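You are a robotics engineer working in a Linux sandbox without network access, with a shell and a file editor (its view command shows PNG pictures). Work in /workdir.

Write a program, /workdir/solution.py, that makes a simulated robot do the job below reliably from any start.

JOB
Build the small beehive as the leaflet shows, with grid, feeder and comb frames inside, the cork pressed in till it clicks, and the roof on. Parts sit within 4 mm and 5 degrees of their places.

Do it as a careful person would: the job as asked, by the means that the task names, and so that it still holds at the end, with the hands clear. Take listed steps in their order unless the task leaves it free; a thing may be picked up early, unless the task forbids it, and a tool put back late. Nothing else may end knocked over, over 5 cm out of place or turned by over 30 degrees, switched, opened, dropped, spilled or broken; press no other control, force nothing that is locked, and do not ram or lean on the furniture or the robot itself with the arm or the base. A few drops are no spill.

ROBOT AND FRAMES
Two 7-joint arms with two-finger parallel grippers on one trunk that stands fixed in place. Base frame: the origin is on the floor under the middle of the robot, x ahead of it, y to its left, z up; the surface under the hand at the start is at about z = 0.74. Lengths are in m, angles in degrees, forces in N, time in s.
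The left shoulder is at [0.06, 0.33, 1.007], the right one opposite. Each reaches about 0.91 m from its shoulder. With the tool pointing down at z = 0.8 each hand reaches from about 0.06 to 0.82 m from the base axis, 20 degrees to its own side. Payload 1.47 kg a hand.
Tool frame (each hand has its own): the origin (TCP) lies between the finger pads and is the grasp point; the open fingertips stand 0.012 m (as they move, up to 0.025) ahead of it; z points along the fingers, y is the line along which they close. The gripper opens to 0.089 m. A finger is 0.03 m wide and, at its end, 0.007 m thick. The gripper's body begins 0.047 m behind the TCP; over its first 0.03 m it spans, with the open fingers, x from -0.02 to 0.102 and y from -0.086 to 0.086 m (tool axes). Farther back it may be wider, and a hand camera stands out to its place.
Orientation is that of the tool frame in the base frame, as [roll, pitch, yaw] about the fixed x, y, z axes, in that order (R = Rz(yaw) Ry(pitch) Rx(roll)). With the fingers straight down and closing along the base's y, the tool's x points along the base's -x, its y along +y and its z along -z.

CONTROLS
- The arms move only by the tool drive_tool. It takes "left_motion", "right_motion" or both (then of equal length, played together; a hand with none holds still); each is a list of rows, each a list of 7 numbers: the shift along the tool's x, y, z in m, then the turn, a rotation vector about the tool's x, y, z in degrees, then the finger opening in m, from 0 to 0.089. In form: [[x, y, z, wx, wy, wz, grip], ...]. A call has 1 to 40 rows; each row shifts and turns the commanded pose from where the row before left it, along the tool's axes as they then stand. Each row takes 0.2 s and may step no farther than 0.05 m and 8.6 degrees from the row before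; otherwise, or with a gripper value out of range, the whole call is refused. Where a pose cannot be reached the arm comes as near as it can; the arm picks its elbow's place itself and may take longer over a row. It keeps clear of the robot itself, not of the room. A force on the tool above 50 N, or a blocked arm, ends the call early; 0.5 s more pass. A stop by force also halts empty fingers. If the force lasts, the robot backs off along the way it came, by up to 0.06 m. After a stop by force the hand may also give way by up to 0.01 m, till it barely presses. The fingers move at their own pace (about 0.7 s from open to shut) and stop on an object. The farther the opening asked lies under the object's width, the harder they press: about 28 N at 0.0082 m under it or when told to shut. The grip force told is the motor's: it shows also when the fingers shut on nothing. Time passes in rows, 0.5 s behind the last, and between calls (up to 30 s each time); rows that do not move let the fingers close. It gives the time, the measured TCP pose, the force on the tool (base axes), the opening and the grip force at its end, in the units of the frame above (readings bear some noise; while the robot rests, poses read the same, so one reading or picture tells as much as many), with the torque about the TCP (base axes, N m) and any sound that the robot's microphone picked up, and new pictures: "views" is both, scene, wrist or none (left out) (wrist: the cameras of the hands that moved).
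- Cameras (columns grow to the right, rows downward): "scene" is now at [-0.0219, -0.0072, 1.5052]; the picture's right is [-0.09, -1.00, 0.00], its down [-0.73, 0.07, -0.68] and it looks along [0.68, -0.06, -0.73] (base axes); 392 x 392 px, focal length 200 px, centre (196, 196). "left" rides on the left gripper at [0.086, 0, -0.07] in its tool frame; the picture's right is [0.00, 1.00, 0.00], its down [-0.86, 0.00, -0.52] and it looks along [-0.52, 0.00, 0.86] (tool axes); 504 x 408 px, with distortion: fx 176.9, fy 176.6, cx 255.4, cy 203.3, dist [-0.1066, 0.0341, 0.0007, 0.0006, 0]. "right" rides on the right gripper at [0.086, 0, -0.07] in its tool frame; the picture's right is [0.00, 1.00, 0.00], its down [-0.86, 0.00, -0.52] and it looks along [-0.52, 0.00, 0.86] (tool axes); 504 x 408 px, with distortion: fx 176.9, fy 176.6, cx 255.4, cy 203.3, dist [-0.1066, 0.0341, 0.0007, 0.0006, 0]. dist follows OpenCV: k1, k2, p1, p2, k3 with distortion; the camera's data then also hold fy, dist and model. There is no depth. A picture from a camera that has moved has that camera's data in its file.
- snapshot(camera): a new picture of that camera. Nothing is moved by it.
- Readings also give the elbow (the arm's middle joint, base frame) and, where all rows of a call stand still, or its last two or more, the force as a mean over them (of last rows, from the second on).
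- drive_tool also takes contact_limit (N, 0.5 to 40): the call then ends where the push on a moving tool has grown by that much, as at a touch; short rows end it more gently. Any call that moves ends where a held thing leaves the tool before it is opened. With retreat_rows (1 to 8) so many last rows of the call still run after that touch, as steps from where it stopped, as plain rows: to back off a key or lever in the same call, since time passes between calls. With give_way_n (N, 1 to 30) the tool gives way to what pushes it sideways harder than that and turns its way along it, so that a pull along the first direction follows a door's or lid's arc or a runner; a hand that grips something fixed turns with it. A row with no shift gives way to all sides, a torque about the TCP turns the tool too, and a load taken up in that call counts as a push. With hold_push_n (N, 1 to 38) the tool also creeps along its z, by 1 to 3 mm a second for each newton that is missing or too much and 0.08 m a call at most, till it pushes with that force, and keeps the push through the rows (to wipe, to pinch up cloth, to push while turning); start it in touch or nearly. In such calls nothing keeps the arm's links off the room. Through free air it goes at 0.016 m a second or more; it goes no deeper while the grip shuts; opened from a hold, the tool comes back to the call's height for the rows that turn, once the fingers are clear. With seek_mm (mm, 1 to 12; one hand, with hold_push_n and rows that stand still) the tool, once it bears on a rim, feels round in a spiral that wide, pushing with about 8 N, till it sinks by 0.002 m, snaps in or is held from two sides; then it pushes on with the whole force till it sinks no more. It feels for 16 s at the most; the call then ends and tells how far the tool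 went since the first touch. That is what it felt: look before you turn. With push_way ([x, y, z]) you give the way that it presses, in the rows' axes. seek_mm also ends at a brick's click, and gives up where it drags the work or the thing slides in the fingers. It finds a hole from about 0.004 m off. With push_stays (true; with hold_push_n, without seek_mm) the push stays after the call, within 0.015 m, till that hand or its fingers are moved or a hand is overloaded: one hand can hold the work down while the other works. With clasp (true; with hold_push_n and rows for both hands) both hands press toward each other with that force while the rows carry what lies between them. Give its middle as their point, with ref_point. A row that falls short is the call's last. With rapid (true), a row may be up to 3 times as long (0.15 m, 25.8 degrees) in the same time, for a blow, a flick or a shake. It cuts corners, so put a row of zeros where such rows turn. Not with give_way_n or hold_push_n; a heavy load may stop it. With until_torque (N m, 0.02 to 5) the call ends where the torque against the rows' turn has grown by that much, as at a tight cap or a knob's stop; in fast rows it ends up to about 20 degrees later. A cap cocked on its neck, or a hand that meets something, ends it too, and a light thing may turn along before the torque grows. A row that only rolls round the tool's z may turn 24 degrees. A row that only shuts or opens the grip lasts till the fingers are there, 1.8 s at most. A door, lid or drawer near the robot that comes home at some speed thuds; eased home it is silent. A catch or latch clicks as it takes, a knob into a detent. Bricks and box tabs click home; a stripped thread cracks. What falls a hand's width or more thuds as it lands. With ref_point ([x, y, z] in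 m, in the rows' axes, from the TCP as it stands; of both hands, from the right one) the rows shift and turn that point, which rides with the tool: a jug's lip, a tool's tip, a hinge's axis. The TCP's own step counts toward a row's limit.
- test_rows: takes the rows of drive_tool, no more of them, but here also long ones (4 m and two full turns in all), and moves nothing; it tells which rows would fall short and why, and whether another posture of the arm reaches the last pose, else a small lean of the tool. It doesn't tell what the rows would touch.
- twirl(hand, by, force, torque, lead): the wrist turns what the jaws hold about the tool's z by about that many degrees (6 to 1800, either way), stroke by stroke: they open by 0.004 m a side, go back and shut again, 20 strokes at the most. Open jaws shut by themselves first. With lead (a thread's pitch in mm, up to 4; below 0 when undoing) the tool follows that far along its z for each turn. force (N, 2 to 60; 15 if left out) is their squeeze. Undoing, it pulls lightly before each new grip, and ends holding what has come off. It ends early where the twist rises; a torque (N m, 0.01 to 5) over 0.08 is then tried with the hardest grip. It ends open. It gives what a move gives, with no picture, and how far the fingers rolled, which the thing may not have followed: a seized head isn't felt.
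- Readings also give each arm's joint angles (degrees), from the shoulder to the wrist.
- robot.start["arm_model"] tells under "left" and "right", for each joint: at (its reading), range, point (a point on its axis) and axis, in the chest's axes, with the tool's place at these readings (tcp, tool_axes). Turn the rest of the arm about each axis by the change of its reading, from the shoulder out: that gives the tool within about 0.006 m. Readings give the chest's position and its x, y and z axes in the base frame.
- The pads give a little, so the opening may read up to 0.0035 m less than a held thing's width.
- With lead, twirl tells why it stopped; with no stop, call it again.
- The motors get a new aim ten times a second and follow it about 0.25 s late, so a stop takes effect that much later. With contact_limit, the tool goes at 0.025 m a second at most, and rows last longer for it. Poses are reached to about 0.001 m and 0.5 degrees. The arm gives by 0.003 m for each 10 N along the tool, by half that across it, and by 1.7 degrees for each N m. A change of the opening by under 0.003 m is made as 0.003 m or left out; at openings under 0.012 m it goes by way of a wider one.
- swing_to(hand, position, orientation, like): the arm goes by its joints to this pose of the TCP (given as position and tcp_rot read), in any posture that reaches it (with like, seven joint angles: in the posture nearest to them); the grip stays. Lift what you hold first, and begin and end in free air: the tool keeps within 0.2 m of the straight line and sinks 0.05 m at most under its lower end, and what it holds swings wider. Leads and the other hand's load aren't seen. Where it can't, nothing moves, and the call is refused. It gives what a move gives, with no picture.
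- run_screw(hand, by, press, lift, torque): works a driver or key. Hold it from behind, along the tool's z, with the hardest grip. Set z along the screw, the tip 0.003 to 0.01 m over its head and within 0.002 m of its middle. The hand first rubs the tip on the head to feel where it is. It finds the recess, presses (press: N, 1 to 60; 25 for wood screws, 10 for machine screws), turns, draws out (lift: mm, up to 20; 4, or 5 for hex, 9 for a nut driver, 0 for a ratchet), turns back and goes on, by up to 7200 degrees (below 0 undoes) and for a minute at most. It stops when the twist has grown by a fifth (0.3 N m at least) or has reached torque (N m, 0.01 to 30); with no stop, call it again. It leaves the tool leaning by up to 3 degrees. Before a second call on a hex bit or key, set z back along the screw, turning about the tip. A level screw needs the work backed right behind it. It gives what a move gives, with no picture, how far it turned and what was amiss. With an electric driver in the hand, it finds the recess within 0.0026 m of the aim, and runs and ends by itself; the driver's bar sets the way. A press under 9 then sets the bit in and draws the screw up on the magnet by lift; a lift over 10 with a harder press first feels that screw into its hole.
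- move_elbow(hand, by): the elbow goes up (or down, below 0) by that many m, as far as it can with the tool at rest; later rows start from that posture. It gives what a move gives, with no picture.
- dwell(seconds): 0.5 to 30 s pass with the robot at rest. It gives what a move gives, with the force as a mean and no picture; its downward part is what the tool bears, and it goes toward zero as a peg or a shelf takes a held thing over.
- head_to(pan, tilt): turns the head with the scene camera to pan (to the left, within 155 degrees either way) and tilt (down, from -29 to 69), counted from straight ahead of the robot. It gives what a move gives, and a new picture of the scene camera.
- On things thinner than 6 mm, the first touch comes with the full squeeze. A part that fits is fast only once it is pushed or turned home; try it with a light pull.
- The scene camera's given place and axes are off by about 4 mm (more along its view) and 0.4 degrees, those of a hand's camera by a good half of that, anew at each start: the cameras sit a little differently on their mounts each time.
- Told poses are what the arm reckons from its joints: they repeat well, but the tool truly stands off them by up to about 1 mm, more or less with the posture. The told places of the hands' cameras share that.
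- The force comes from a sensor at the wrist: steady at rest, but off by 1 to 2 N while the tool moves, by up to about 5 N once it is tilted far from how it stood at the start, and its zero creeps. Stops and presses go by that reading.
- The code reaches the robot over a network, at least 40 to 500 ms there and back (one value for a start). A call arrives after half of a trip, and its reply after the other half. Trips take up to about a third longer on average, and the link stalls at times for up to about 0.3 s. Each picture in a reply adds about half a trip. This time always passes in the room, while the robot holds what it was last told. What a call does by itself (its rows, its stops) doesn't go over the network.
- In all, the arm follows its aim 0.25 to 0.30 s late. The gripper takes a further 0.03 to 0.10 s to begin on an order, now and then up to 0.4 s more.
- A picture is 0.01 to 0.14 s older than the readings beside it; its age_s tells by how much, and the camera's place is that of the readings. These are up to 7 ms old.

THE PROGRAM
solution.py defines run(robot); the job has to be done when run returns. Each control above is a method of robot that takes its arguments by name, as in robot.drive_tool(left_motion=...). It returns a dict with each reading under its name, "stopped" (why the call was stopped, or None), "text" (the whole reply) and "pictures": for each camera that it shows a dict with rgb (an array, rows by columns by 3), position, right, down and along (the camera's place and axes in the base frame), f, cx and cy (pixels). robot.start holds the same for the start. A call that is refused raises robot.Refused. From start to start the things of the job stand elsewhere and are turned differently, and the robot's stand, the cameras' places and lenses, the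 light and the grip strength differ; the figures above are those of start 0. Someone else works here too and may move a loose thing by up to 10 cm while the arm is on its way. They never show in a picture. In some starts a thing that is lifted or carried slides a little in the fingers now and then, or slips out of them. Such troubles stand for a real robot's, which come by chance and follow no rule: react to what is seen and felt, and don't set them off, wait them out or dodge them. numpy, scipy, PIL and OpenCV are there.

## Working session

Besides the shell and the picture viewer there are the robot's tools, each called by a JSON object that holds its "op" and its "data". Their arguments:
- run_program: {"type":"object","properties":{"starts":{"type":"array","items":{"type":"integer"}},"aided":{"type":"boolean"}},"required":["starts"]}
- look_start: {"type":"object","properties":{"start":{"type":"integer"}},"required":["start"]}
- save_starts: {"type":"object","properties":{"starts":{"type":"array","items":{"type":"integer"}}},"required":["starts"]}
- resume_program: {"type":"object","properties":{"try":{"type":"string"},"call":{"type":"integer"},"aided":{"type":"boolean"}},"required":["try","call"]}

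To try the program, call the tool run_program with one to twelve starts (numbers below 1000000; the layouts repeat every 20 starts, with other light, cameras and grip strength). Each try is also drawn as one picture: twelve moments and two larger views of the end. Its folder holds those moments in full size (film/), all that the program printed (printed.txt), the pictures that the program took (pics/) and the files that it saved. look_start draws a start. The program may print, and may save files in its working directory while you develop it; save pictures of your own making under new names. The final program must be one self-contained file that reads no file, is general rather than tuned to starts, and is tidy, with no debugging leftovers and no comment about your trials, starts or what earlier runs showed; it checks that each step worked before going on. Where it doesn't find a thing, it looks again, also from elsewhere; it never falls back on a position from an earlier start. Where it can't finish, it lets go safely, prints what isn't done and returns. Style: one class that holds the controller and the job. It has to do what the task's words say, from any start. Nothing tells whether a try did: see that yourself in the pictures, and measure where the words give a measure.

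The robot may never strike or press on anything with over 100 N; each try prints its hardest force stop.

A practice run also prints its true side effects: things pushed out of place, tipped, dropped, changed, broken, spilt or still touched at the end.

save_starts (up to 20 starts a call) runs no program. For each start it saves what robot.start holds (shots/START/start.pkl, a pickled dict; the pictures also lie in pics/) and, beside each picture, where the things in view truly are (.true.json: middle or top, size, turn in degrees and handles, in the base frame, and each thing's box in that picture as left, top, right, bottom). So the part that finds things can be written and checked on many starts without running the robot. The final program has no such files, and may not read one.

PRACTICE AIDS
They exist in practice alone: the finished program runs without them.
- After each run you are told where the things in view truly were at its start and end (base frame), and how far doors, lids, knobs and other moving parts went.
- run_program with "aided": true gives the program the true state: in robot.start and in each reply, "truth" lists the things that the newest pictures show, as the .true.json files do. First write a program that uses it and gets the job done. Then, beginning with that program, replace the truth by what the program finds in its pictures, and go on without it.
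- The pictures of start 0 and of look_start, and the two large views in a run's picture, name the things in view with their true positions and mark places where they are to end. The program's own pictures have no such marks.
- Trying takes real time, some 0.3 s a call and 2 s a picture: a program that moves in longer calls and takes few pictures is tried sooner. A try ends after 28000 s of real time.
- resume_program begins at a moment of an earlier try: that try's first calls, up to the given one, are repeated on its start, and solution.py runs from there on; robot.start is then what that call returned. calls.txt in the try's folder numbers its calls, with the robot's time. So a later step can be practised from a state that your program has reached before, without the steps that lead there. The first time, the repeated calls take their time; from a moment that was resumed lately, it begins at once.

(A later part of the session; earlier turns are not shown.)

{"op": "run_program", "data": {"starts": [500,504,508,511,512,515,516,518], "aided": true}}

```text
start 500: the program ran to its end; ended at 1450 s after 697 calls; force stops 0; side effects: hive cover was dropped, not set down; hive feeder was dropped, not set down; picture: runs/053_start500/film.png
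truly, at the start (base frame, m): hive floor middle [0.59, -0.112, 0.807], turned 76.0 degrees; yellow hive wall middle [0.601, 0.184, 0.8], turned -100.0 degrees; blue hive wall middle [0.663, 0.173, 0.8], turned -100.0 degrees; white hive wall middle [0.552, 0.308, 0.8], turned -100.0 degrees; white hive wall middle [0.527, 0.162, 0.8], turned -100.0 degrees; red queen grid middle [0.487, 0.319, 0.799], turned -100.0 degrees; comb frame middle [0.462, 0.173, 0.796], turned -100.0 degrees; comb frame middle [0.422, 0.33, 0.796], turned -100.0 degrees; comb frame middle [0.397, 0.184, 0.796], turned -100.0 degrees; green entrance gate middle [0.732, 0.336, 0.754], turned -83.0 degrees; bee feeder middle [0.392, -0.117, 0.782], turned -176.0 degrees; inner cover middle [0.4, -0.442, 0.753], turned -92.0 degrees; hive roof middle [0.613, -0.436, 0.775], turned -85.0 degrees; cork middle [0.409, -0.238, 0.752], turned 71.0 degrees; panel board middle [0.54, 0.235, 0.771], turned -100.0 degrees
truly, at the end (base frame, m): hive floor middle [0.591, -0.113, 0.807], turned 76.0 degrees; blue hive wall middle [0.518, -0.094, 0.8], turned 76.0 degrees; white hive wall middle [0.6, -0.01, 0.8], turned 166.0 degrees; hive roof middle [0.577, -0.109, 0.87], turned -104.0 degrees
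Setback: the feeder has left the fingers.
Setback: the feeder was dropped on purpose.
Setback: the gate was dropped on purpose.
Setback: the cover was dropped on purpose.
Setback: the cover has left the fingers.
The hive is built.

start 504: the program ran to its end; ended at 2386 s after 1046 calls; force stops 2, the hardest at 147 N; side effects: hive feeder was dropped, not set down; hive cover was dropped, not set down; picture: runs/053_start504/film.png
truly, at the start (base frame, m): hive floor middle [0.586, -0.088, 0.807], turned -4.0 degrees; yellow hive wall middle [0.682, 0.172, 0.8], turned -88.0 degrees; blue hive wall middle [0.745, 0.175, 0.8], turned -88.0 degrees; white hive wall middle [0.609, 0.284, 0.8], turned -88.0 degrees; white hive wall middle [0.614, 0.136, 0.8], turned -88.0 degrees; red queen grid middle [0.543, 0.281, 0.799], turned -88.0 degrees; comb frame middle [0.548, 0.134, 0.796], turned -88.0 degrees; comb frame middle [0.477, 0.279, 0.796], turned -88.0 degrees; comb frame middle [0.482, 0.131, 0.796], turned -88.0 degrees; bee feeder middle [0.394, -0.187, 0.782], turned 161.0 degrees; inner cover middle [0.446, -0.393, 0.753], turned -86.0 degrees; hive roof middle [0.698, -0.439, 0.775], turned 175.0 degrees; cork middle [0.74, -0.17, 0.752], turned 167.0 degrees; panel board middle [0.612, 0.21, 0.771], turned -88.0 degrees
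truly, at the end (base frame, m): hive floor middle [0.548, -0.158, 0.807], turned -38.0 degrees; yellow hive wall middle [0.52, -0.197, 0.8], turned -38.0 degrees; blue hive wall middle [0.594, -0.1, 0.8], turned -38.0 degrees; white hive wall middle [0.476, -0.085, 0.8], turned -127.0 degrees; green entrance gate middle [0.479, -0.185, 0.788], turned -38.0 degrees; hive roof middle [0.558, -0.146, 0.87], turned 143.0 degrees
Setback: the feeder was dropped on purpose.
Setback: the gate was dropped on purpose.
Setback: the cover was dropped on purpose.
Setback: the fingers have missed the cover.
Setback: the fingers have missed the cover.
Setback: the cover has left the fingers.
Setback: the cover does not go in.
Setback: the fingers have missed the cork.
Setback: the fingers have missed the cork.
The hive is built.

start 508: the program ran to its end; ended at 1294 s after 648 calls; force stops 0; side effects: none; picture: runs/053_start508/film.png
truly, at the start (base frame, m): hive floor middle [0.642, -0.154, 0.807], turned 104.0 degrees; yellow hive wall middle [0.627, 0.14, 0.8], turned -86.0 degrees; blue hive wall middle [0.691, 0.144, 0.8], turned -86.0 degrees; white hive wall middle [0.551, 0.249, 0.8], turned -86.0 degrees; white hive wall middle [0.561, 0.101, 0.8], turned -86.0 degrees; red queen grid middle [0.485, 0.244, 0.799], turned -86.0 degrees; comb frame middle [0.495, 0.097, 0.796], turned -86.0 degrees; comb frame middle [0.419, 0.24, 0.796], turned -86.0 degrees; comb frame middle [0.429, 0.092, 0.796], turned -86.0 degrees; green entrance gate middle [0.654, 0.401, 0.745], turned -66.0 degrees; bee feeder middle [0.453, -0.052, 0.782], turned -120.0 degrees; inner cover middle [0.47, -0.436, 0.753], turned 93.0 degrees; hive roof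 middle [0.698, -0.433, 0.775], turned -172.0 degrees; cork middle [0.413, -0.169, 0.752], turned -138.0 degrees; panel board middle [0.556, 0.175, 0.771], turned -86.0 degrees
truly, at the end (base frame, m): hive floor middle [0.608, -0.15, 0.807], turned 105.0 degrees; yellow hive wall middle [0.654, -0.136, 0.8], turned 105.0 degrees; blue hive wall middle [0.536, -0.169, 0.8], turned 105.0 degrees; green entrance gate middle [0.68, -0.171, 0.788], turned 105.0 degrees; hive roof middle [0.593, -0.154, 0.87], turned -75.0 degrees
Setback: the feeder was dropped on purpose.
Setback: the gate was dropped on purpose.
Setback: the cover was dropped on purpose.
The hive is built.

start 511: the program ran to its end; ended at 2017 s after 808 calls; force stops 0; side effects: none; picture: runs/053_start511/film.png
truly, at the start (base frame, m): hive floor middle [0.647, -0.112, 0.807], turned 84.0 degrees; yellow hive wall middle [0.632, 0.176, 0.8], turned -84.0 degrees; blue hive wall middle [0.695, 0.182, 0.8], turned -84.0 degrees; white hive wall middle [0.551, 0.282, 0.8], turned -84.0 degrees; white hive wall middle [0.567, 0.134, 0.8], turned -84.0 degrees; red queen grid middle [0.485, 0.274, 0.799], turned -84.0 degrees; comb frame middle [0.501, 0.127, 0.796], turned -84.0 degrees; comb frame middle [0.419, 0.267, 0.796], turned -84.0 degrees; comb frame middle [0.435, 0.12, 0.796], turned -84.0 degrees; green entrance gate middle [0.729, 0.061, 0.754], turned -69.0 degrees; bee feeder middle [0.473, -0.072, 0.782], turned 13.0 degrees; inner cover middle [0.439, -0.434, 0.753], turned -90.0 degrees; hive roof middle [0.735, -0.463, 0.775], turned 22.0 degrees; cork middle [0.499, -0.177, 0.752], turned 110.0 degrees; panel board middle [0.559, 0.208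, 0.771], turned -84.0 degrees
truly, at the end (base frame, m): hive floor middle [0.617, -0.107, 0.807], turned 85.0 degrees; yellow hive wall middle [0.666, -0.11, 0.8], turned 85.0 degrees; blue hive wall middle [0.543, -0.099, 0.8], turned 85.0 degrees; white hive wall middle [0.611, -0.004, 0.8], turned 175.0 degrees; white hive wall middle [0.593, -0.207, 0.8], turned 175.0 degrees; red queen grid middle [0.607, -0.071, 0.799], turned 175.0 degrees; comb frame middle [0.602, -0.136, 0.804], turned 175.0 degrees; comb frame middle [0.598, -0.173, 0.804], turned 175.0 degrees; comb frame middle [0.605, -0.1, 0.804], turned 175.0 degrees; green entrance gate middle [0.672, 0.06, 0.75], turned 93.0 degrees; bee feeder middle [0.607, -0.036, 0.797], turned 85.0 degrees; inner cover middle [0.439, -0.434, 0.753], turned -90.0 degrees; hive roof middle [0.735, -0.463, 0.775], turned 22.0 degrees; cork middle [0.499, -0.177, 0.752], turned 110.0 degrees
Setback: the feeder is not where it was.
Setback: the feeder was dropped on purpose.
Setback: the gate was dropped on purpose.
Setback: the gate lay where it could not be gripped.
Setback: the gate lay where it could not be gripped.
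Setback: the gate lay where it could not be gripped.
Setback: the gate lay where it could not be gripped.
Setback: the gate lay where it could not be gripped.
Setback: the gate lay where it could not be gripped.
Setback: the gate lay where it could not be gripped.
Setback: the gate lay where it could not be gripped.
Stopped: the gate could not be built in. Not done: gate, cover, cork, roof.

start 512: the program ran to its end; ended at 1575 s after 776 calls; force stops 1, the hardest at 50 N; side effects: none; picture: runs/053_start512/film.png
truly, at the start (base frame, m): hive floor middle [0.639, -0.125, 0.807], turned 162.0 degrees; yellow hive wall middle [0.653, 0.219, 0.8], turned -80.0 degrees; blue hive wall middle [0.716, 0.23, 0.8], turned -80.0 degrees; white hive wall middle [0.565, 0.318, 0.8], turned -80.0 degrees; white hive wall middle [0.592, 0.173, 0.8], turned -80.0 degrees; red queen grid middle [0.5, 0.306, 0.799], turned -80.0 degrees; comb frame middle [0.527, 0.161, 0.796], turned -80.0 degrees; comb frame middle [0.435, 0.294, 0.796], turned -80.0 degrees; comb frame middle [0.462, 0.149, 0.796], turned -80.0 degrees; green entrance gate middle [0.653, 0.436, 0.745], turned 74.0 degrees; bee feeder middle [0.444, -0.027, 0.782], turned 16.0 degrees; inner cover middle [0.446, -0.424, 0.753], turned -87.0 degrees; hive roof middle [0.681, -0.462, 0.775], turned 171.0 degrees; cork middle [0.431, -0.181, 0.752], turned 28.0 degrees; panel board middle [0.578, 0.246, 0.771], turned -80.0 degrees
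truly, at the end (base frame, m): hive floor middle [0.603, -0.124, 0.807], turned 164.0 degrees; yellow hive wall middle [0.616, -0.078, 0.8], turned 164.0 degrees; blue hive wall middle [0.584, -0.196, 0.8], turned 164.0 degrees; white hive wall middle [0.502, -0.11, 0.8], turned -106.0 degrees; green entrance gate middle [0.658, -0.073, 0.788], turned 164.0 degrees; hive roof middle [0.599, -0.14, 0.87], turned 164.0 degrees
Setback: the feeder was dropped on purpose.
Setback: the fingers have met something on their way to the gate.
Setback: the fingers have missed the gate.
Setback: the fingers have met something on their way to the gate.
Setback: the gate was dropped on purpose.
Setback: the cover was dropped on purpose.
The hive is built.

start 515: the program ran to its end; ended at 1667 s after 796 calls; force stops 0; side effects: none; picture: runs/053_start515/film.png
truly, at the start (base frame, m): hive floor middle [0.537, -0.12, 0.807], turned 88.0 degrees; yellow hive wall middle [0.534, 0.16, 0.8], turned -90.0 degrees; blue hive wall middle [0.598, 0.16, 0.8], turned -90.0 degrees; white hive wall middle [0.465, 0.274, 0.8], turned -90.0 degrees; white hive wall middle [0.465, 0.126, 0.8], turned -90.0 degrees; red queen grid middle [0.399, 0.274, 0.799], turned -90.0 degrees; comb frame middle [0.399, 0.126, 0.796], turned -90.0 degrees; comb frame middle [0.333, 0.274, 0.796], turned -90.0 degrees; comb frame middle [0.333, 0.126, 0.796], turned -90.0 degrees; green entrance gate middle [0.519, 0.391, 0.745], turned -147.0 degrees; bee feeder middle [0.321, -0.17, 0.782], turned 166.0 degrees; inner cover middle [0.347, -0.455, 0.753], turned -98.0 degrees; hive roof middle [0.548, -0.435, 0.775], turned -85.0 degrees; cork middle [0.394,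 -0.092, 0.752], turned -73.0 degrees; panel board middle [0.465, 0.2, 0.771], turned -90.0 degrees
truly, at the end (base frame, m): hive floor middle [0.54, -0.12, 0.807], turned 90.0 degrees; blue hive wall middle [0.466, -0.119, 0.8], turned 90.0 degrees; white hive wall middle [0.525, -0.019, 0.8], turned 180.0 degrees; white hive wall middle [0.523, -0.222, 0.8], turned 180.0 degrees; hive roof middle [0.526, -0.121, 0.87], turned -90.0 degrees
Setback: the feeder was dropped on purpose.
Setback: swing_to was refused: it found no way there; nothing moved.
Setback: swing_to was refused: it found no way there; nothing moved.
Setback: swing_to was refused: it found no way there; nothing moved.
Setback: swing_to was refused: it found no way there; nothing moved.
Setback: the gate was dropped on purpose.
Setback: the cover was dropped on purpose.
The hive is built.

start 516: the program ran to its end; ended at 2284 s after 1092 calls; force stops 0; side effects: none; picture: runs/053_start516/film.png
truly, at the start (base frame, m): hive floor middle [0.52, -0.063, 0.807], turned 73.0 degrees; yellow hive wall middle [0.544, 0.204, 0.8], turned -89.0 degrees; blue hive wall middle [0.607, 0.204, 0.8], turned -89.0 degrees; white hive wall middle [0.474, 0.317, 0.8], turned -89.0 degrees; white hive wall middle [0.475, 0.169, 0.8], turned -89.0 degrees; red queen grid middle [0.408, 0.317, 0.799], turned -89.0 degrees; comb frame middle [0.409, 0.169, 0.796], turned -89.0 degrees; comb frame middle [0.342, 0.316, 0.796], turned -89.0 degrees; comb frame middle [0.343, 0.168, 0.796], turned -89.0 degrees; green entrance gate middle [0.403, 0.434, 0.745], turned 173.0 degrees; bee feeder middle [0.322, -0.126, 0.782], turned -110.0 degrees; inner cover middle [0.35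, -0.404, 0.753], turned -96.0 degrees; hive roof middle [0.545, -0.382, 0.775], turned -98.0 degrees; cork middle [0.333, -0.25, 0.752], turned 132.0 degrees
truly, at the end (base frame, m): hive floor middle [0.519, -0.064, 0.807], turned 72.0 degrees; blue hive wall middle [0.448, -0.041, 0.8], turned 72.0 degrees; white hive wall middle [0.474, -0.156, 0.8], turned 162.0 degrees; hive roof middle [0.506, -0.059, 0.87], turned -108.0 degrees
Setback: the yellow wall has left the fingers.
Setback: the blue wall has left the fingers.
Setback: the feeder has left the fingers.
Setback: the feeder was dropped on purpose.
Setback: the feeder lay where it could not be gripped.
Setback: the fingers have missed the feeder.
Setback: the fingers have missed the feeder.
Setback: the fingers have missed the feeder.
Setback: the feeder has to be picked up anew.
Setback: the frame 3 has left the fingers.
Setback: the frame 3 does not go in.
Setback: the gate has left the fingers.
Setback: the cover was dropped on purpose.
The hive is built.

start 518: the program ran to its end; ended at 1318 s after 625 calls; force stops 0; side effects: none; picture: runs/053_start518/film.png
truly, at the start (base frame, m): hive floor middle [0.583, -0.156, 0.807], turned 82.0 degrees; yellow hive wall middle [0.584, 0.11, 0.8], turned -90.0 degrees; blue hive wall middle [0.648, 0.11, 0.8], turned -90.0 degrees; white hive wall middle [0.515, 0.224, 0.8], turned -90.0 degrees; white hive wall middle [0.515, 0.076, 0.8], turned -90.0 degrees; red queen grid middle [0.449, 0.224, 0.799], turned -90.0 degrees; comb frame middle [0.449, 0.076, 0.796], turned -90.0 degrees; comb frame middle [0.383, 0.224, 0.796], turned -90.0 degrees; comb frame middle [0.383, 0.076, 0.796], turned -90.0 degrees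; green entrance gate middle [0.652, 0.337, 0.745], turned -127.0 degrees; bee feeder middle [0.33, -0.098, 0.782], turned -177.0 degrees; inner cover middle [0.396, -0.374, 0.753], turned -90.0 degrees; hive roof middle [0.621, -0.448, 0.775], turned -95.0 degrees; cork middle [0.427, -0.19, 0.752], turned 92.0 degrees; panel board middle [0.515, 0.15, 0.771], turned -90.0 degrees
truly, at the end (base frame, m): hive floor middle [0.584, -0.156, 0.807], turned 82.0 degrees; blue hive wall middle [0.51, -0.144, 0.8], turned 82.0 degrees; hive roof middle [0.57, -0.154, 0.87], turned -98.0 degrees
Setback: the feeder was dropped on purpose.
Setback: the gate was dropped on purpose.
Setback: the cover was dropped on purpose.
The hive is built.
```

```bash
cd /workdir
grep -n "STEP\|FORCED\|SETBACK\|force above\|  ! .*force" runs/053_start504/log.txt | cut -c1-230 | tail -32
```

```text
31:[32 70s] STEP yellow wall cpu 63
67:[61 161s] STEP blue wall cpu 66
105:[92 224s] STEP white wall 1 cpu 69
144:[123 288s] STEP white wall 2 cpu 73
185:[156 357s] STEP grid cpu 77
224:[188 422s] STEP feeder cpu 82
244:[203 454s] FORCED DROP feeder 0.1 (420.1 -177.4 910.2 0.0 -0.0 -17.0)
247:[205 457s] SETBACK the feeder was dropped on purpose
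315:[264 606s] STEP frame 1 cpu 199
355:[295 671s] STEP frame 2 cpu 205
396:[328 740s] STEP frame 3 cpu 212
435:[359 803s] STEP gate cpu 218
453:[372 833s] FORCED DROP gate 0.41 (693.8 201.0 958.2 87.4 19.7 131.4)
456:[374 836s] SETBACK the gate was dropped on purpose
542:[454 1034s] STEP cover cpu 281
561:[468 1061s] FORCED DROP cover 0.38 (492.2 -287.3 910.2 -0.1 -0.2 -55.5)
564:[470 1064s] SETBACK the cover was dropped on purpose
617:[524 1200s] SETBACK the fingers have missed the cover
664:[573 1347s] SETBACK the fingers have missed the cover
671:[578 1357s] SETBACK the cover has left the fingers
831:[706 1603s] SETBACK the cover does not go in
943:[790 1752s] STEP cork cpu 503
948:[794 1766s]   ! stopped in row 10 (right hand): the force on the tool passed its limit at 147 N (the readings are from after the stop) (hand on the other arm); the commanded pose is now the measured one []
949:[794 1766s] SETBACK the right hand was held up
952:[795 1768s] SETBACK the right hand was held up
957:[799 1778s]   ! stopped in row 10 (right hand): the force on the tool passed its limit at 62 N (the readings are from after the stop) (hand on the other arm); the commanded pose is now the measured one []
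958:[799 1778s] SETBACK the right hand was held up
969:[809 1814s] SETBACK the left hand was held up
983:[821 1839s] SETBACK the fingers have missed the cork
1075:[924 2111s] SETBACK the fingers have missed the cork
1156:[1009 2317s]   ! heard: snap / stopped in row 38 (right hand): the force on the tool changed by as much as was asked ['heard']
1163:[1015 2328s] STEP roof cpu 607
```

```bash
cd /workdir; sed -n '565,990p' runs/053_start504/log.txt | grep -v 'find m[0-9]* \(rack\|leaflet\|roof\|cork\)' | awk -F'[[ ]' '{n=$2; if (n>=780 || $0 !~ /   \. /) print}' | grep -v ' felt \| route ' | cut -c1-200
```

```text
[502 1127s]  find m64 hive True (585.2 -89.9 809.0 0.0 0.0 -3.3) 0.81
[502 1127s]  find m64 cover True (494.9 -289.8 760.5 150.7 -83.4 17.9) 0.93
[502 1127s] INPLACE cover False (-80.0 -217.6 -72.9 153.3 -79.1 18.3) truth [ -82.4 -216.2  -79. ] yaw 36 tilt 14
[502 1127s]  plan cover 14.2 right w6 lean0 (105.7 58.8 3.0 -57.1 -85.5 85.5) left w22 lean0 (0.0 -0.0 33.5 -180.0 0.0 0.0)
[505 1162s]  m65 r | cover 0.73 (2.0 -4.2 0.6 -1.0 -0.0 -1.0) 
[508 1166s]  m66 rr | cover 0.58 (0.5 -0.1 -0.0 -0.0 0.2 0.2) 
[510 1171s]  took cover w 0.0059 force 27.1
[512 1176s]  plan cover 5.1 right w6 lean0 (105.7 58.8 3.0 -57.1 -85.5 85.5) left w22 lean0 (-0.0 0.0 33.5 0.0 180.0 0.0)
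[513 1184s]  drift [ 14.  -2. -25.  -1.  18.   8.  -4.]
[518 1189s]  m67 rl | cover 0.77 (0.0 -1.3 -0.8 0.4 -0.3 1.1) 
[522 1194s]  m68 rl | cover 0.77 (-1.6 0.5 -0.1 -0.1 -0.1 0.0) 
[524 1200s] SETBACK the fingers have missed the cover
[544 1239s]  find m69 hive False  
[559 1297s]  find m70 hive True (590.7 -153.2 809.0 0.0 0.0 -36.0) 0.84
[559 1297s]  plan cover 5.4 right w6 lean0 (108.5 57.4 2.9 -57.7 -84.2 85.0) left w22 lean0 (-5.4 0.0 36.2 178.5 -0.0 23.5)
[560 1326s]  drift [ 11.  -2. -22.  -1.  18.   5.  -5.]
[567 1337s]  m71 rl | cover 0.76 (-10.6 -2.1 -1.6 0.2 -0.9 -0.3) 
[571 1342s]  m72 rl | cover 0.78 (-1.6 1.3 -0.2 -0.1 -0.2 0.0) 
[573 1347s] SETBACK the fingers have missed the cover
[578 1357s]   ! stopped (right hand): the held thing left the tool; the commanded pose is now the measured one []
[578 1357s] SETBACK the cover has left the fingers
[610 1425s]  find m73 hive True (591.2 -154.1 809.0 0.0 0.0 -36.1) 0.80
[610 1425s]  find m73 cover True (524.6 -311.6 762.5 -26.9 168.8 -23.8) 0.94
[610 1425s] INPLACE cover False (35.7 -180.3 -71.1 -76.1 148.6 -18.8) truth [  37.7 -181.9  -96. ] yaw -35 tilt 162
[610 1425s]  plan cover 12.8 right w6 lean0 (46.7 -66.6 3.0 -89.9 -5.9 5.9) left w22 lean0 (-5.4 0.0 36.2 178.5 -0.0 23.5)
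[613 1461s]  m74 r | cover 0.86 (0.7 -1.8 0.7 0.5 -0.3 0.3) 
[616 1465s]  m75 rr | cover 0.77 (-0.1 0.0 0.2 0.0 -0.0 0.1) 
[618 1470s]  took cover w 0.0059 force 27.6
[620 1474s]  plan cover 5.4 right w6 lean0 (46.7 -66.6 3.0 -89.9 -5.9 5.9) left w22 lean0 (-5.4 0.0 36.2 178.5 -0.0 23.5)
[621 1482s]  drift [ 15.  -2. -27.  -1.  19.   9.  -4.]
[627 1490s]  m76 rl | cover 0.98 (-0.3 3.6 -0.6 -0.4 -0.2 -0.2) 
[631 1495s]  m77 rl | cover 0.97 (-0.5 0.5 0.0 0.0 0.0 -0.0) 
[633 1500s]  took cover w 0.022 force 27.9
[637 1509s]  plan cover 0.3 left w22 lean0 (-5.4 0.0 36.2 178.5 -0.0 23.5)
[638 1514s]  drift [ 10.  -0. -15.  -0.  12.  -1.  -6.]
[644 1525s]    test every row is in reach
[646 1525s]  m78 lr | cover 0.83 (-0.4 -0.6 0.3 -1.5 0.7 -0.8) | hive 0.75 (-1.0 -1.3 0.0 0.0 0.0 0.3) 
[649 1532s]  lower cover from (0.9 -0.5 34.5 0.1 -0.4 -0.0) to (-1.4 0.4 22.0 -0.2 0.2 -0.1) F [0.3, -1.9, 0.9]
[651 1532s]  m79 lr | cover 0.84 (-1.8 0.1 0.5 0.1 7.6 0.5) | hive 0.79 (-0.0 0.6 0.0 0.0 0.0 -0.0) 
[651 1532s]  seated cover False (-3.2 -0.1 22.4 -0.0 7.8 0.5) truth [-1.4 -1.2 23. ] yaw 1 tilt 8
[655 1540s]  lower cover from (-0.3 0.5 34.8 -0.4 -0.0 -0.2) to (-0.0 0.0 28.8 0.1 0.4 0.3) F [-0.5, -1.6, 1.5]
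[657 1540s]  m80 lr | cover 0.84 (-0.8 -0.1 -0.0 -0.4 1.1 0.1) | hive 0.77 (-0.1 -0.2 0.0 0.0 0.0 0.1) 
[657 1540s]  seated cover False (-0.7 0.0 28.8 -0.3 1.5 0.4) truth [ 0.  -1.4 30. ] yaw 1 tilt 2
[661 1547s]  lower cover from (0.1 0.4 33.9 0.1 0.0 -0.1) to (-0.4 -0.6 30.3 -0.2 0.5 -0.1) F [-0.1, -1.4, 1.8]
[663 1547s]  m81 lr | cover 0.84 (-0.1 0.1 -0.2 0.1 0.1 -0.1) | hive 0.78 (-0.1 -0.1 0.0 0.0 0.0 0.1) 
[663 1547s]  seated cover False (-0.5 0.5 30.1 -0.1 0.7 -0.2) truth [ 0.1 -1.4 31. ] yaw 0 tilt 1
[667 1554s]  lower cover from (0.1 0.1 33.9 0.3 -0.0 0.2) to (-0.1 -0.5 30.9 -0.5 0.3 0.4) F [0.6, -1.8, 1.7]
[669 1554s]  m82 lr | cover 0.82 (-0.1 0.0 -0.2 0.1 -0.2 -0.0) | hive 0.79 (-0.2 -0.0 0.0 0.0 0.0 -0.1) 
[669 1554s]  seated cover False (0.0 -1.3 30.8 -0.4 0.1 0.4) truth [ 0.6 -2.2 31. ] yaw 1 tilt 1
[673 1561s]  lower cover from (0.1 0.1 34.4 0.0 -0.3 -0.2) to (-0.3 -0.3 30.5 -0.7 0.1 -0.1) F [0.1, -1.5, 1.7]
[675 1561s]  m83 lr | cover 0.83 (0.1 0.1 -0.0 0.2 -0.1 0.1) | hive 0.78 (0.2 -0.0 0.0 0.0 0.0 0.0) 
[675 1561s]  seated cover False (0.8 -0.2 30.4 -0.5 -0.0 -0.0) truth [ 1.4 -1.6 31. ] yaw 0 tilt 1
[679 1569s]  lower cover from (0.1 -0.1 33.3 -0.1 -0.3 0.0) to (-0.0 0.0 29.0 -0.2 0.5 -0.0) F [0.9, -2.1, 1.3]
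[681 1569s]  m84 lr | cover 0.84 (-0.0 -0.0 0.5 -0.1 0.5 -0.0) | hive 0.79 (0.1 0.0 0.0 0.0 0.0 0.0) 
[681 1569s]  seated cover False (-1.4 -0.1 29.5 -0.3 1.0 -0.1) truth [-1.3 -1.2 30. ] yaw 0 tilt 1
[685 1577s]  lower cover from (0.1 0.4 33.8 -0.0 -0.1 -0.0) to (0.1 0.3 16.9 -0.4 0.1 -0.2) F [-0.3, -1.3, 1.9]
[687 1577s]  m85 lr | cover 0.77 (2.3 -0.3 -0.2 -0.7 -9.0 -0.5) | hive 0.79 (0.0 0.2 0.0 0.0 0.0 -0.1) 
[687 1577s]  seated cover False (3.4 1.3 16.7 -1.1 -8.9 -0.6) truth [ 1.9  1.2 17. ] yaw 0 tilt 9
[691 1585s]  lower cover from (0.3 0.1 34.3 -0.2 0.1 -0.2) to (0.9 0.0 31.3 -0.1 -0.1 0.3) F [0.5, -1.4, 1.3]
[693 1585s]  m86 lr | cover 0.83 (-0.2 -0.0 -0.1 -0.1 0.2 -0.6) | hive 0.79 (-0.1 -0.5 0.0 0.0 0.0 0.0) 
[693 1585s]  seated cover False (-0.2 -1.0 31.1 -0.1 0.1 -0.4) truth [ 0.6 -2.2 32. ] yaw 0 tilt 1
[697 1593s]  lower cover from (-0.1 -0.0 34.0 -0.0 0.1 0.2) to (1.0 -0.1 16.1 0.3 -0.2 0.1) F [0.8, -2.3, 1.6]
[699 1593s]  m87 lr | cover 0.87 (-2.1 0.3 0.3 0.8 8.0 -0.1) | hive 0.83 (0.0 0.7 0.0 0.0 0.0 -0.1) 
[699 1593s]  seated cover False (-2.1 1.0 16.3 1.0 7.8 0.2) truth [ 0.2 -0.  17. ] yaw 0 tilt 8
[703 1600s]  lower cover from (0.4 -0.8 33.9 -0.1 -0.2 -0.3) to (0.1 0.6 31.1 0.1 0.1 0.2) F [0.0, -1.3, 2.1]
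[705 1600s]  m88 lr | cover 0.84 (0.4 -0.1 0.1 -0.2 -0.1 -0.2) | hive 0.79 (-0.7 -0.2 0.0 0.0 0.0 0.1) 
[705 1600s]  seated cover False (2.2 -0.9 31.1 -0.1 0.1 -0.1) truth [ 2.  -2.4 32. ] yaw 0 tilt 1
[706 1603s] SETBACK the cover does not go in
[724 1640s]  find m89 hive True (590.9 -153.8 809.0 0.0 0.0 -36.2) 0.76
[724 1640s]  plan cover 0.6 left w22 lean0 (-8.3 -0.5 34.9 -174.4 -2.3 -37.0)
[725 1664s]  drift [ 13.  -1. -17.  -0.  14.  -1.  -8.]
[730 1674s]    test every row is in reach
[732 1674s]  m90 lr | cover 0.84 (0.2 0.0 0.2 0.1 0.0 -0.1) | hive 0.75 (-1.3 -1.1 0.0 0.0 0.0 0.3) 
[735 1681s]  lower cover from (-0.1 0.3 34.0 -0.1 -0.2 0.0) to (-0.3 0.1 29.8 -0.2 0.6 0.0) F [0.1, -2.1, 1.8]
[737 1681s]  m91 lr | cover 0.84 (-0.6 -0.1 -0.3 -0.2 0.4 0.0) | hive 0.80 (-0.4 -0.0 0.0 0.0 0.0 0.0) 
[737 1681s]  seated cover False (-0.6 0.0 29.5 -0.4 1.0 0.0) truth [-0.8 -2.  30. ] yaw 0 tilt 1
[741 1688s]  lower cover from (1.2 0.1 34.6 0.4 -0.1 -0.4) to (-0.3 -0.2 30.3 -0.3 0.1 0.1) F [0.7, -1.9, 1.2]
[743 1688s]  m92 lr | cover 0.83 (0.2 0.0 0.4 0.1 0.2 -0.0) | hive 0.77 (0.2 0.1 0.0 0.0 0.0 -0.0) 
[743 1688s]  seated cover False (-0.3 -0.2 30.7 -0.2 0.3 0.1) truth [ 0.6 -2.2 31. ] yaw 0 tilt 1
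[747 1696s]  lower cover from (-0.4 -0.0 34.0 -0.2 0.2 0.1) to (0.2 0.0 17.1 0.0 -0.2 0.1) F [0.2, -1.3, 1.3]
[749 1696s]  m93 lr | cover 0.78 (2.1 -0.3 0.2 -0.5 -8.6 -0.7) | hive 0.76 (-0.0 0.2 0.0 0.0 0.0 -0.0) 
[749 1696s]  seated cover False (2.4 0.4 17.3 -0.5 -8.8 -0.7) truth [ 0.9 -0.8 18. ] yaw 0 tilt 9
[753 1703s]  lower cover from (-0.1 0.6 34.0 0.0 -0.1 -0.2) to (0.1 -0.7 31.0 -0.4 0.2 0.3) F [-0.1, -1.8, 2.0]
[755 1703s]  m94 lr | cover 0.83 (0.0 -0.1 -0.2 -0.3 -0.0 -0.2) | hive 0.77 (-0.0 -0.3 0.0 0.0 0.0 -0.0) 
[755 1703s]  seated cover False (0.1 -1.4 30.9 -0.6 0.2 0.1) truth [ 0.4 -3.6 32. ] yaw 0 tilt 1
[759 1710s]  lower cover from (0.2 0.3 33.5 0.5 -0.1 -0.4) to (-0.0 -0.5 31.3 -0.3 0.0 0.2) F [0.2, -1.3, 1.8]
[761 1710s]  m95 lr | cover 0.83 (0.2 0.0 -0.1 -0.0 0.0 -0.1) | hive 0.77 (0.0 0.0 0.0 0.0 0.0 0.0) 
[761 1710s]  seated cover False (1.3 -0.5 31.2 -0.4 0.0 0.1) truth [ 2.  -2.4 32. ] yaw 0 tilt 1
[765 1718s]  lower cover from (1.1 0.1 34.1 0.0 -0.2 -0.0) to (-0.8 0.3 18.6 -0.1 0.4 0.1) F [0.9, -1.3, 0.9]
[767 1718s]  m96 lr | cover 0.84 (-2.5 0.3 0.3 0.7 8.5 0.2) | hive 0.80 (-0.0 0.2 0.0 0.0 0.0 -0.1) 
[767 1718s]  seated cover False (-4.5 0.4 19.0 0.6 8.9 0.4) truth [-2.2 -1.8 20. ] yaw 0 tilt 9
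[771 1727s]  lower cover from (-0.3 -1.3 33.8 -0.2 0.0 -0.2) to (1.0 0.4 17.3 0.2 -0.4 0.5) F [0.2, -1.7, 1.6]
[773 1727s]  m97 lr | cover 0.78 (2.2 -0.3 0.5 -0.5 -8.5 -1.0) | hive 0.80 (-0.2 0.0 0.0 0.0 0.0 0.0) 
[773 1727s]  seated cover False (4.5 1.6 17.8 -0.2 -8.9 -0.5) truth [ 2.5  0.4 18. ] yaw 0 tilt 9
[777 1734s]  lower cover from (-0.0 -1.0 34.5 0.3 -0.2 -0.1) to (0.4 0.8 31.3 -0.4 0.2 -0.2) F [0.9, -1.6, 1.3]
[779 1734s]  m98 lr | cover 0.84 (0.3 -0.1 -0.4 -0.2 -0.1 -0.0) | hive 0.79 (0.3 -0.2 0.0 0.0 0.0 0.0) 
[779 1734s]  seated cover False (-0.7 -0.6 30.9 -0.7 0.1 -0.3) truth [-0.2 -2.8 32. ] yaw 0 tilt 1
[780 1737s]    . drive l 1  [0.5918, -0.1389, 0.9162] F [0.6, -1.6, -0.1] M [0.23, 0.13, 0.05] w 0.022
[781 1738s]    . drive l 1 {'contact_limit': 5} [0.5934, -0.1375, 0.9184] F [0.4, -2.2, 0.5] M [0.33, 0.1, 0.08] w 0.022
[782 1739s]    . drive l 1 {'contact_limit': 5} [0.5926, -0.1373, 0.9151] F [0.6, -2.2, 0.5] M [0.33, 0.13, 0.08] w 0.022
[783 1744s]    . drive l 22 {'contact_limit': 4} [0.5939, -0.137, 0.8819] F [0.7, -1.7, 1.5] M [0.17, 0.13, 0.09] w 0.022
[783 1744s]    . ! stopped in row 17 (left hand): the force on the tool changed by as much as was asked []
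[783 1744s]  lower cover from (-0.5 -0.0 34.4 0.2 0.1 0.3) to (0.4 0.6 1.2 -0.4 0.0 -0.3) F [0.7, -1.7, 1.5]
[785 1744s]  m99 lr | cover 0.90 (-0.2 0.2 0.2 0.7 0.1 -0.1) | hive 0.82 (-0.1 1.0 0.0 0.0 0.0 -0.2) 
[785 1744s]  seated cover True (-0.7 1.3 1.4 0.3 0.1 -0.2) truth [-0.4  0.8  2. ] yaw 0 tilt 1
[786 1747s]    . drive l 1  [0.5939, -0.1372, 0.882] F [0.4, -1.6, 1.2] M [0.24, 0.1, 0.07] w 0.0299
[787 1749s]    . drive l 7  [0.5937, -0.1371, 0.9328] F [0.5, -1.7, 0.8] M [0.24, 0.09, 0.06] w 0.0299
[789 1749s]  m100 lr | cover 0.92 (-0.5 0.5 0.2 0.0 0.0 -0.1) | hive 0.80 (0.1 -0.2 0.0 0.0 0.0 -0.0) 
[790 1752s]    . swing r 0  [0.2996, -0.5203, 1.0601] F [1.4, 0.2, -0.8] M [-0.06, 0.22, 0.0] w 0.0889
[790 1752s] INPLACE cover True (-0.6 0.7 0.2 0.0 0.0 -0.0) truth [-0.4  0.8  1. ] yaw 0 tilt 0
[790 1752s] STEP cork cpu 503
[791 1756s]    . swing r 0  [0.4457, -0.403, 1.0603] F [1.2, 0.9, -0.4] M [-0.15, 0.16, -0.01] w 0.0889
[792 1759s]    . swing r 0  [0.5907, -0.2867, 1.06] F [1.2, 0.3, -0.4] M [-0.08, 0.17, -0.01] w 0.0889
[793 1762s]    . swing r 0  [0.7367, -0.1706, 1.0599] F [1.2, 0.2, -0.4] M [-0.08, 0.15, -0.01] w 0.0889
[794 1766s]    . drive r 10  [0.6912, -0.0604, 0.8914] F [-8.6, 13.3, 89.3] M [-5.76, 7.66, -1.51] w 0.0889
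[794 1766s]   ! stopped in row 10 (right hand): the force on the tool passed its limit at 147 N (the readings are from after the stop) (hand on the other arm); the commanded pose is now the measured o
[794 1766s] SETBACK the right hand was held up
[795 1768s]    . drive r 10  [0.7289, -0.1087, 0.9426] F [1.6, 0.5, -0.5] M [-0.08, 0.23, 0.04] w 0.0889
[795 1768s]   ! stopped in row 2 (left hand): the held thing left the tool; the commanded pose is now the measured one []
[795 1768s] SETBACK the right hand was held up
[796 1771s]    . drive r 10  [0.699, -0.116, 1.0601] F [1.6, 0.3, -0.5] M [-0.06, 0.23, 0.05] w 0.0889
[797 1773s]    . swing r 0  [0.6582, -0.159, 1.0606] F [1.4, 0.6, -0.4] M [-0.11, 0.23, 0.02] w 0.0889
[798 1776s]    . swing r 0  [0.623, -0.2019, 1.0603] F [1.4, 0.1, -1.0] M [-0.06, 0.24, -0.03] w 0.0889
[799 1778s]    . drive r 10  [0.6744, -0.176, 0.9514] F [-0.5, 0.2, -1.0] M [-0.2, 0.15, 0.15] w 0.088
[799 1778s]   ! stopped in row 10 (right hand): the force on the tool passed its limit at 62 N (the readings are from after the stop) (hand on the other arm); the commanded pose is now the measured on
[799 1778s] SETBACK the right hand was held up
[800 1781s]    . drive r 10  [0.6292, -0.1874, 1.06] F [1.3, 1.1, -1.0] M [-0.2, 0.22, 0.01] w 0.0889
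[801 1784s]    . swing r 0  [0.6397, -0.1857, 1.0603] F [0.9, 0.3, -0.3] M [-0.06, 0.15, 0.03] w 0.0889
[802 1787s]    . drive r 10  [0.6991, -0.1771, 0.9008] F [1.8, 0.6, -1.3] M [-0.1, 0.3, 0.06] w 0.0889
[804 1790s]    . drive r 10  [0.6401, -0.186, 1.0595] F [1.4, 0.7, -0.6] M [-0.11, 0.22, 0.05] w 0.0889
[805 1792s]    . swing r 0  [0.725, -0.1721, 1.0604] F [1.5, 0.6, -1.0] M [-0.08, 0.2, 0.05] w 0.0889
[806 1795s]    . drive r 10  [0.7356, -0.1704, 0.9006] F [1.3, 0.5, -0.7] M [-0.08, 0.18, 0.04] w 0.0889
[808 1799s]    . drive r 10  [0.7247, -0.1721, 1.0597] F [1.6, 0.8, -0.1] M [-0.15, 0.24, 0.05] w 0.0889
[808 1799s]  inspect m101 2 (742.3 -170.0 759.8 25.7 7.1 -14.6) axis [ 0.06 -0.44  0.89] 0.56
[808 1799s]  plan cork 1.7 right w28 lean0 (-3.0 0.8 42.6 177.1 -23.3 11.6)
[809 1814s]    . drive l 10  [0.5858, -0.1009, 1.0539] F [0.5, -1.7, 1.5] M [0.27, 0.07, 0.0] w 0.0297
[809 1814s] SETBACK the left hand was held up
[810 1817s]    . swing r 0  [0.2997, -0.5202, 1.0599] F [1.5, 0.3, -0.5] M [-0.08, 0.23, 0.0] w 0.0889
[811 1818s]    . drive l 3  [0.5846, -0.0967, 1.0756] F [0.7, -1.6, 1.4] M [0.27, 0.1, -0.01] w 0.0297
[811 1818s]   ! left hand out of reach, approached as far as the arm can: row 3 (row 3: the arm is stretched; short by 0.008 m and 0.0 degrees) []
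[812 1821s]    . drive l 1  [0.5847, -0.0968, 1.0769] F [0.5, -1.7, 1.2] M [0.26, 0.06, 0.0] w 0.0889
[813 1824s]    . swing l 0  [0.2994, 0.5204, 1.0595] F [0.9, -1.8, 1.3] M [0.27, 0.12, 0.01] w 0.0889
[814 1827s]    . swing r 0  [0.7287, -0.2012, 1.0596] F [1.6, 0.3, -1.0] M [-0.03, 0.21, 0.09] w 0.0889
[815 1830s]    . drive r 10  [0.7386, -0.2018, 0.9042] F [1.7, 0.5, 0.0] M [-0.11, 0.24, 0.11] w 0.0889
[816 1830s]  m102 r | cork 0.62 (0.3 -0.2 0.2 -0.3 0.7 1.0) 
[817 1832s]    . drive r 1  [0.7386, -0.2023, 0.9048] F [1.6, 0.5, -0.3] M [-0.09, 0.21, 0.09] w 0.0381
[818 1834s]    . drive r 8  [0.7409, -0.202, 0.8336] F [1.6, 0.7, -0.4] M [-0.12, 0.22, 0.1] w 0.0381
[819 1834s]  m103 rr | cork 0.62 (-0.2 -0.1 0.0 -0.6 1.4 2.0) 
[820 1838s]    . drive r 3 {'contact_limit': 6} [0.7437, -0.1826, 0.7885] F [3.2, -0.2, -0.1] M [-0.05, 0.24, 0.07] w 0.0381
[821 1839s]    . drive r 1  [0.7423, -0.1831, 0.7882] F [2.1, -0.8, -0.4] M [-0.03, 0.19, 0.09] w 0.0
[821 1839s] SETBACK the fingers have missed the cork
[822 1840s]    . drive r 1  [0.7429, -0.1831, 0.7894] F [2.4, -0.4, 1.4] M [-0.07, 0.18, 0.06] w 0.0079
[823 1843s]    . drive r 10  [0.718, -0.1847, 1.0584] F [1.5, 0.8, -0.8] M [-0.11, 0.21, 0.09] w 0.0079
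[824 1845s]    . drive r 1  [0.7181, -0.1844, 1.0588] F [1.4, 0.5, -0.8] M [-0.06, 0.19, 0.08] w 0.0889
[825 1848s]    . swing r 0  [0.2997, -0.5197, 1.0599] F [1.7, 0.5, -0.6] M [-0.1, 0.26, 0.01] w 0.0889
[828 1853s]    . swing l 0  [0.4202, 0.3998, 1.0002] F [0.8, -1.7, 1.1] M [0.25, 0.11, 0.01] w 0.0889
[830 1856s]    . swing l 0  [0.6001, 0.3598, 0.9997] F [1.1, -1.6, 1.3] M [0.23, 0.15, 0.01] w 0.0889
[832 1859s]    . swing l 0  [0.5802, 0.0494, 1.0004] F [1.3, -1.1, 1.8] M [0.16, 0.18, 0.0] w 0.0889
```

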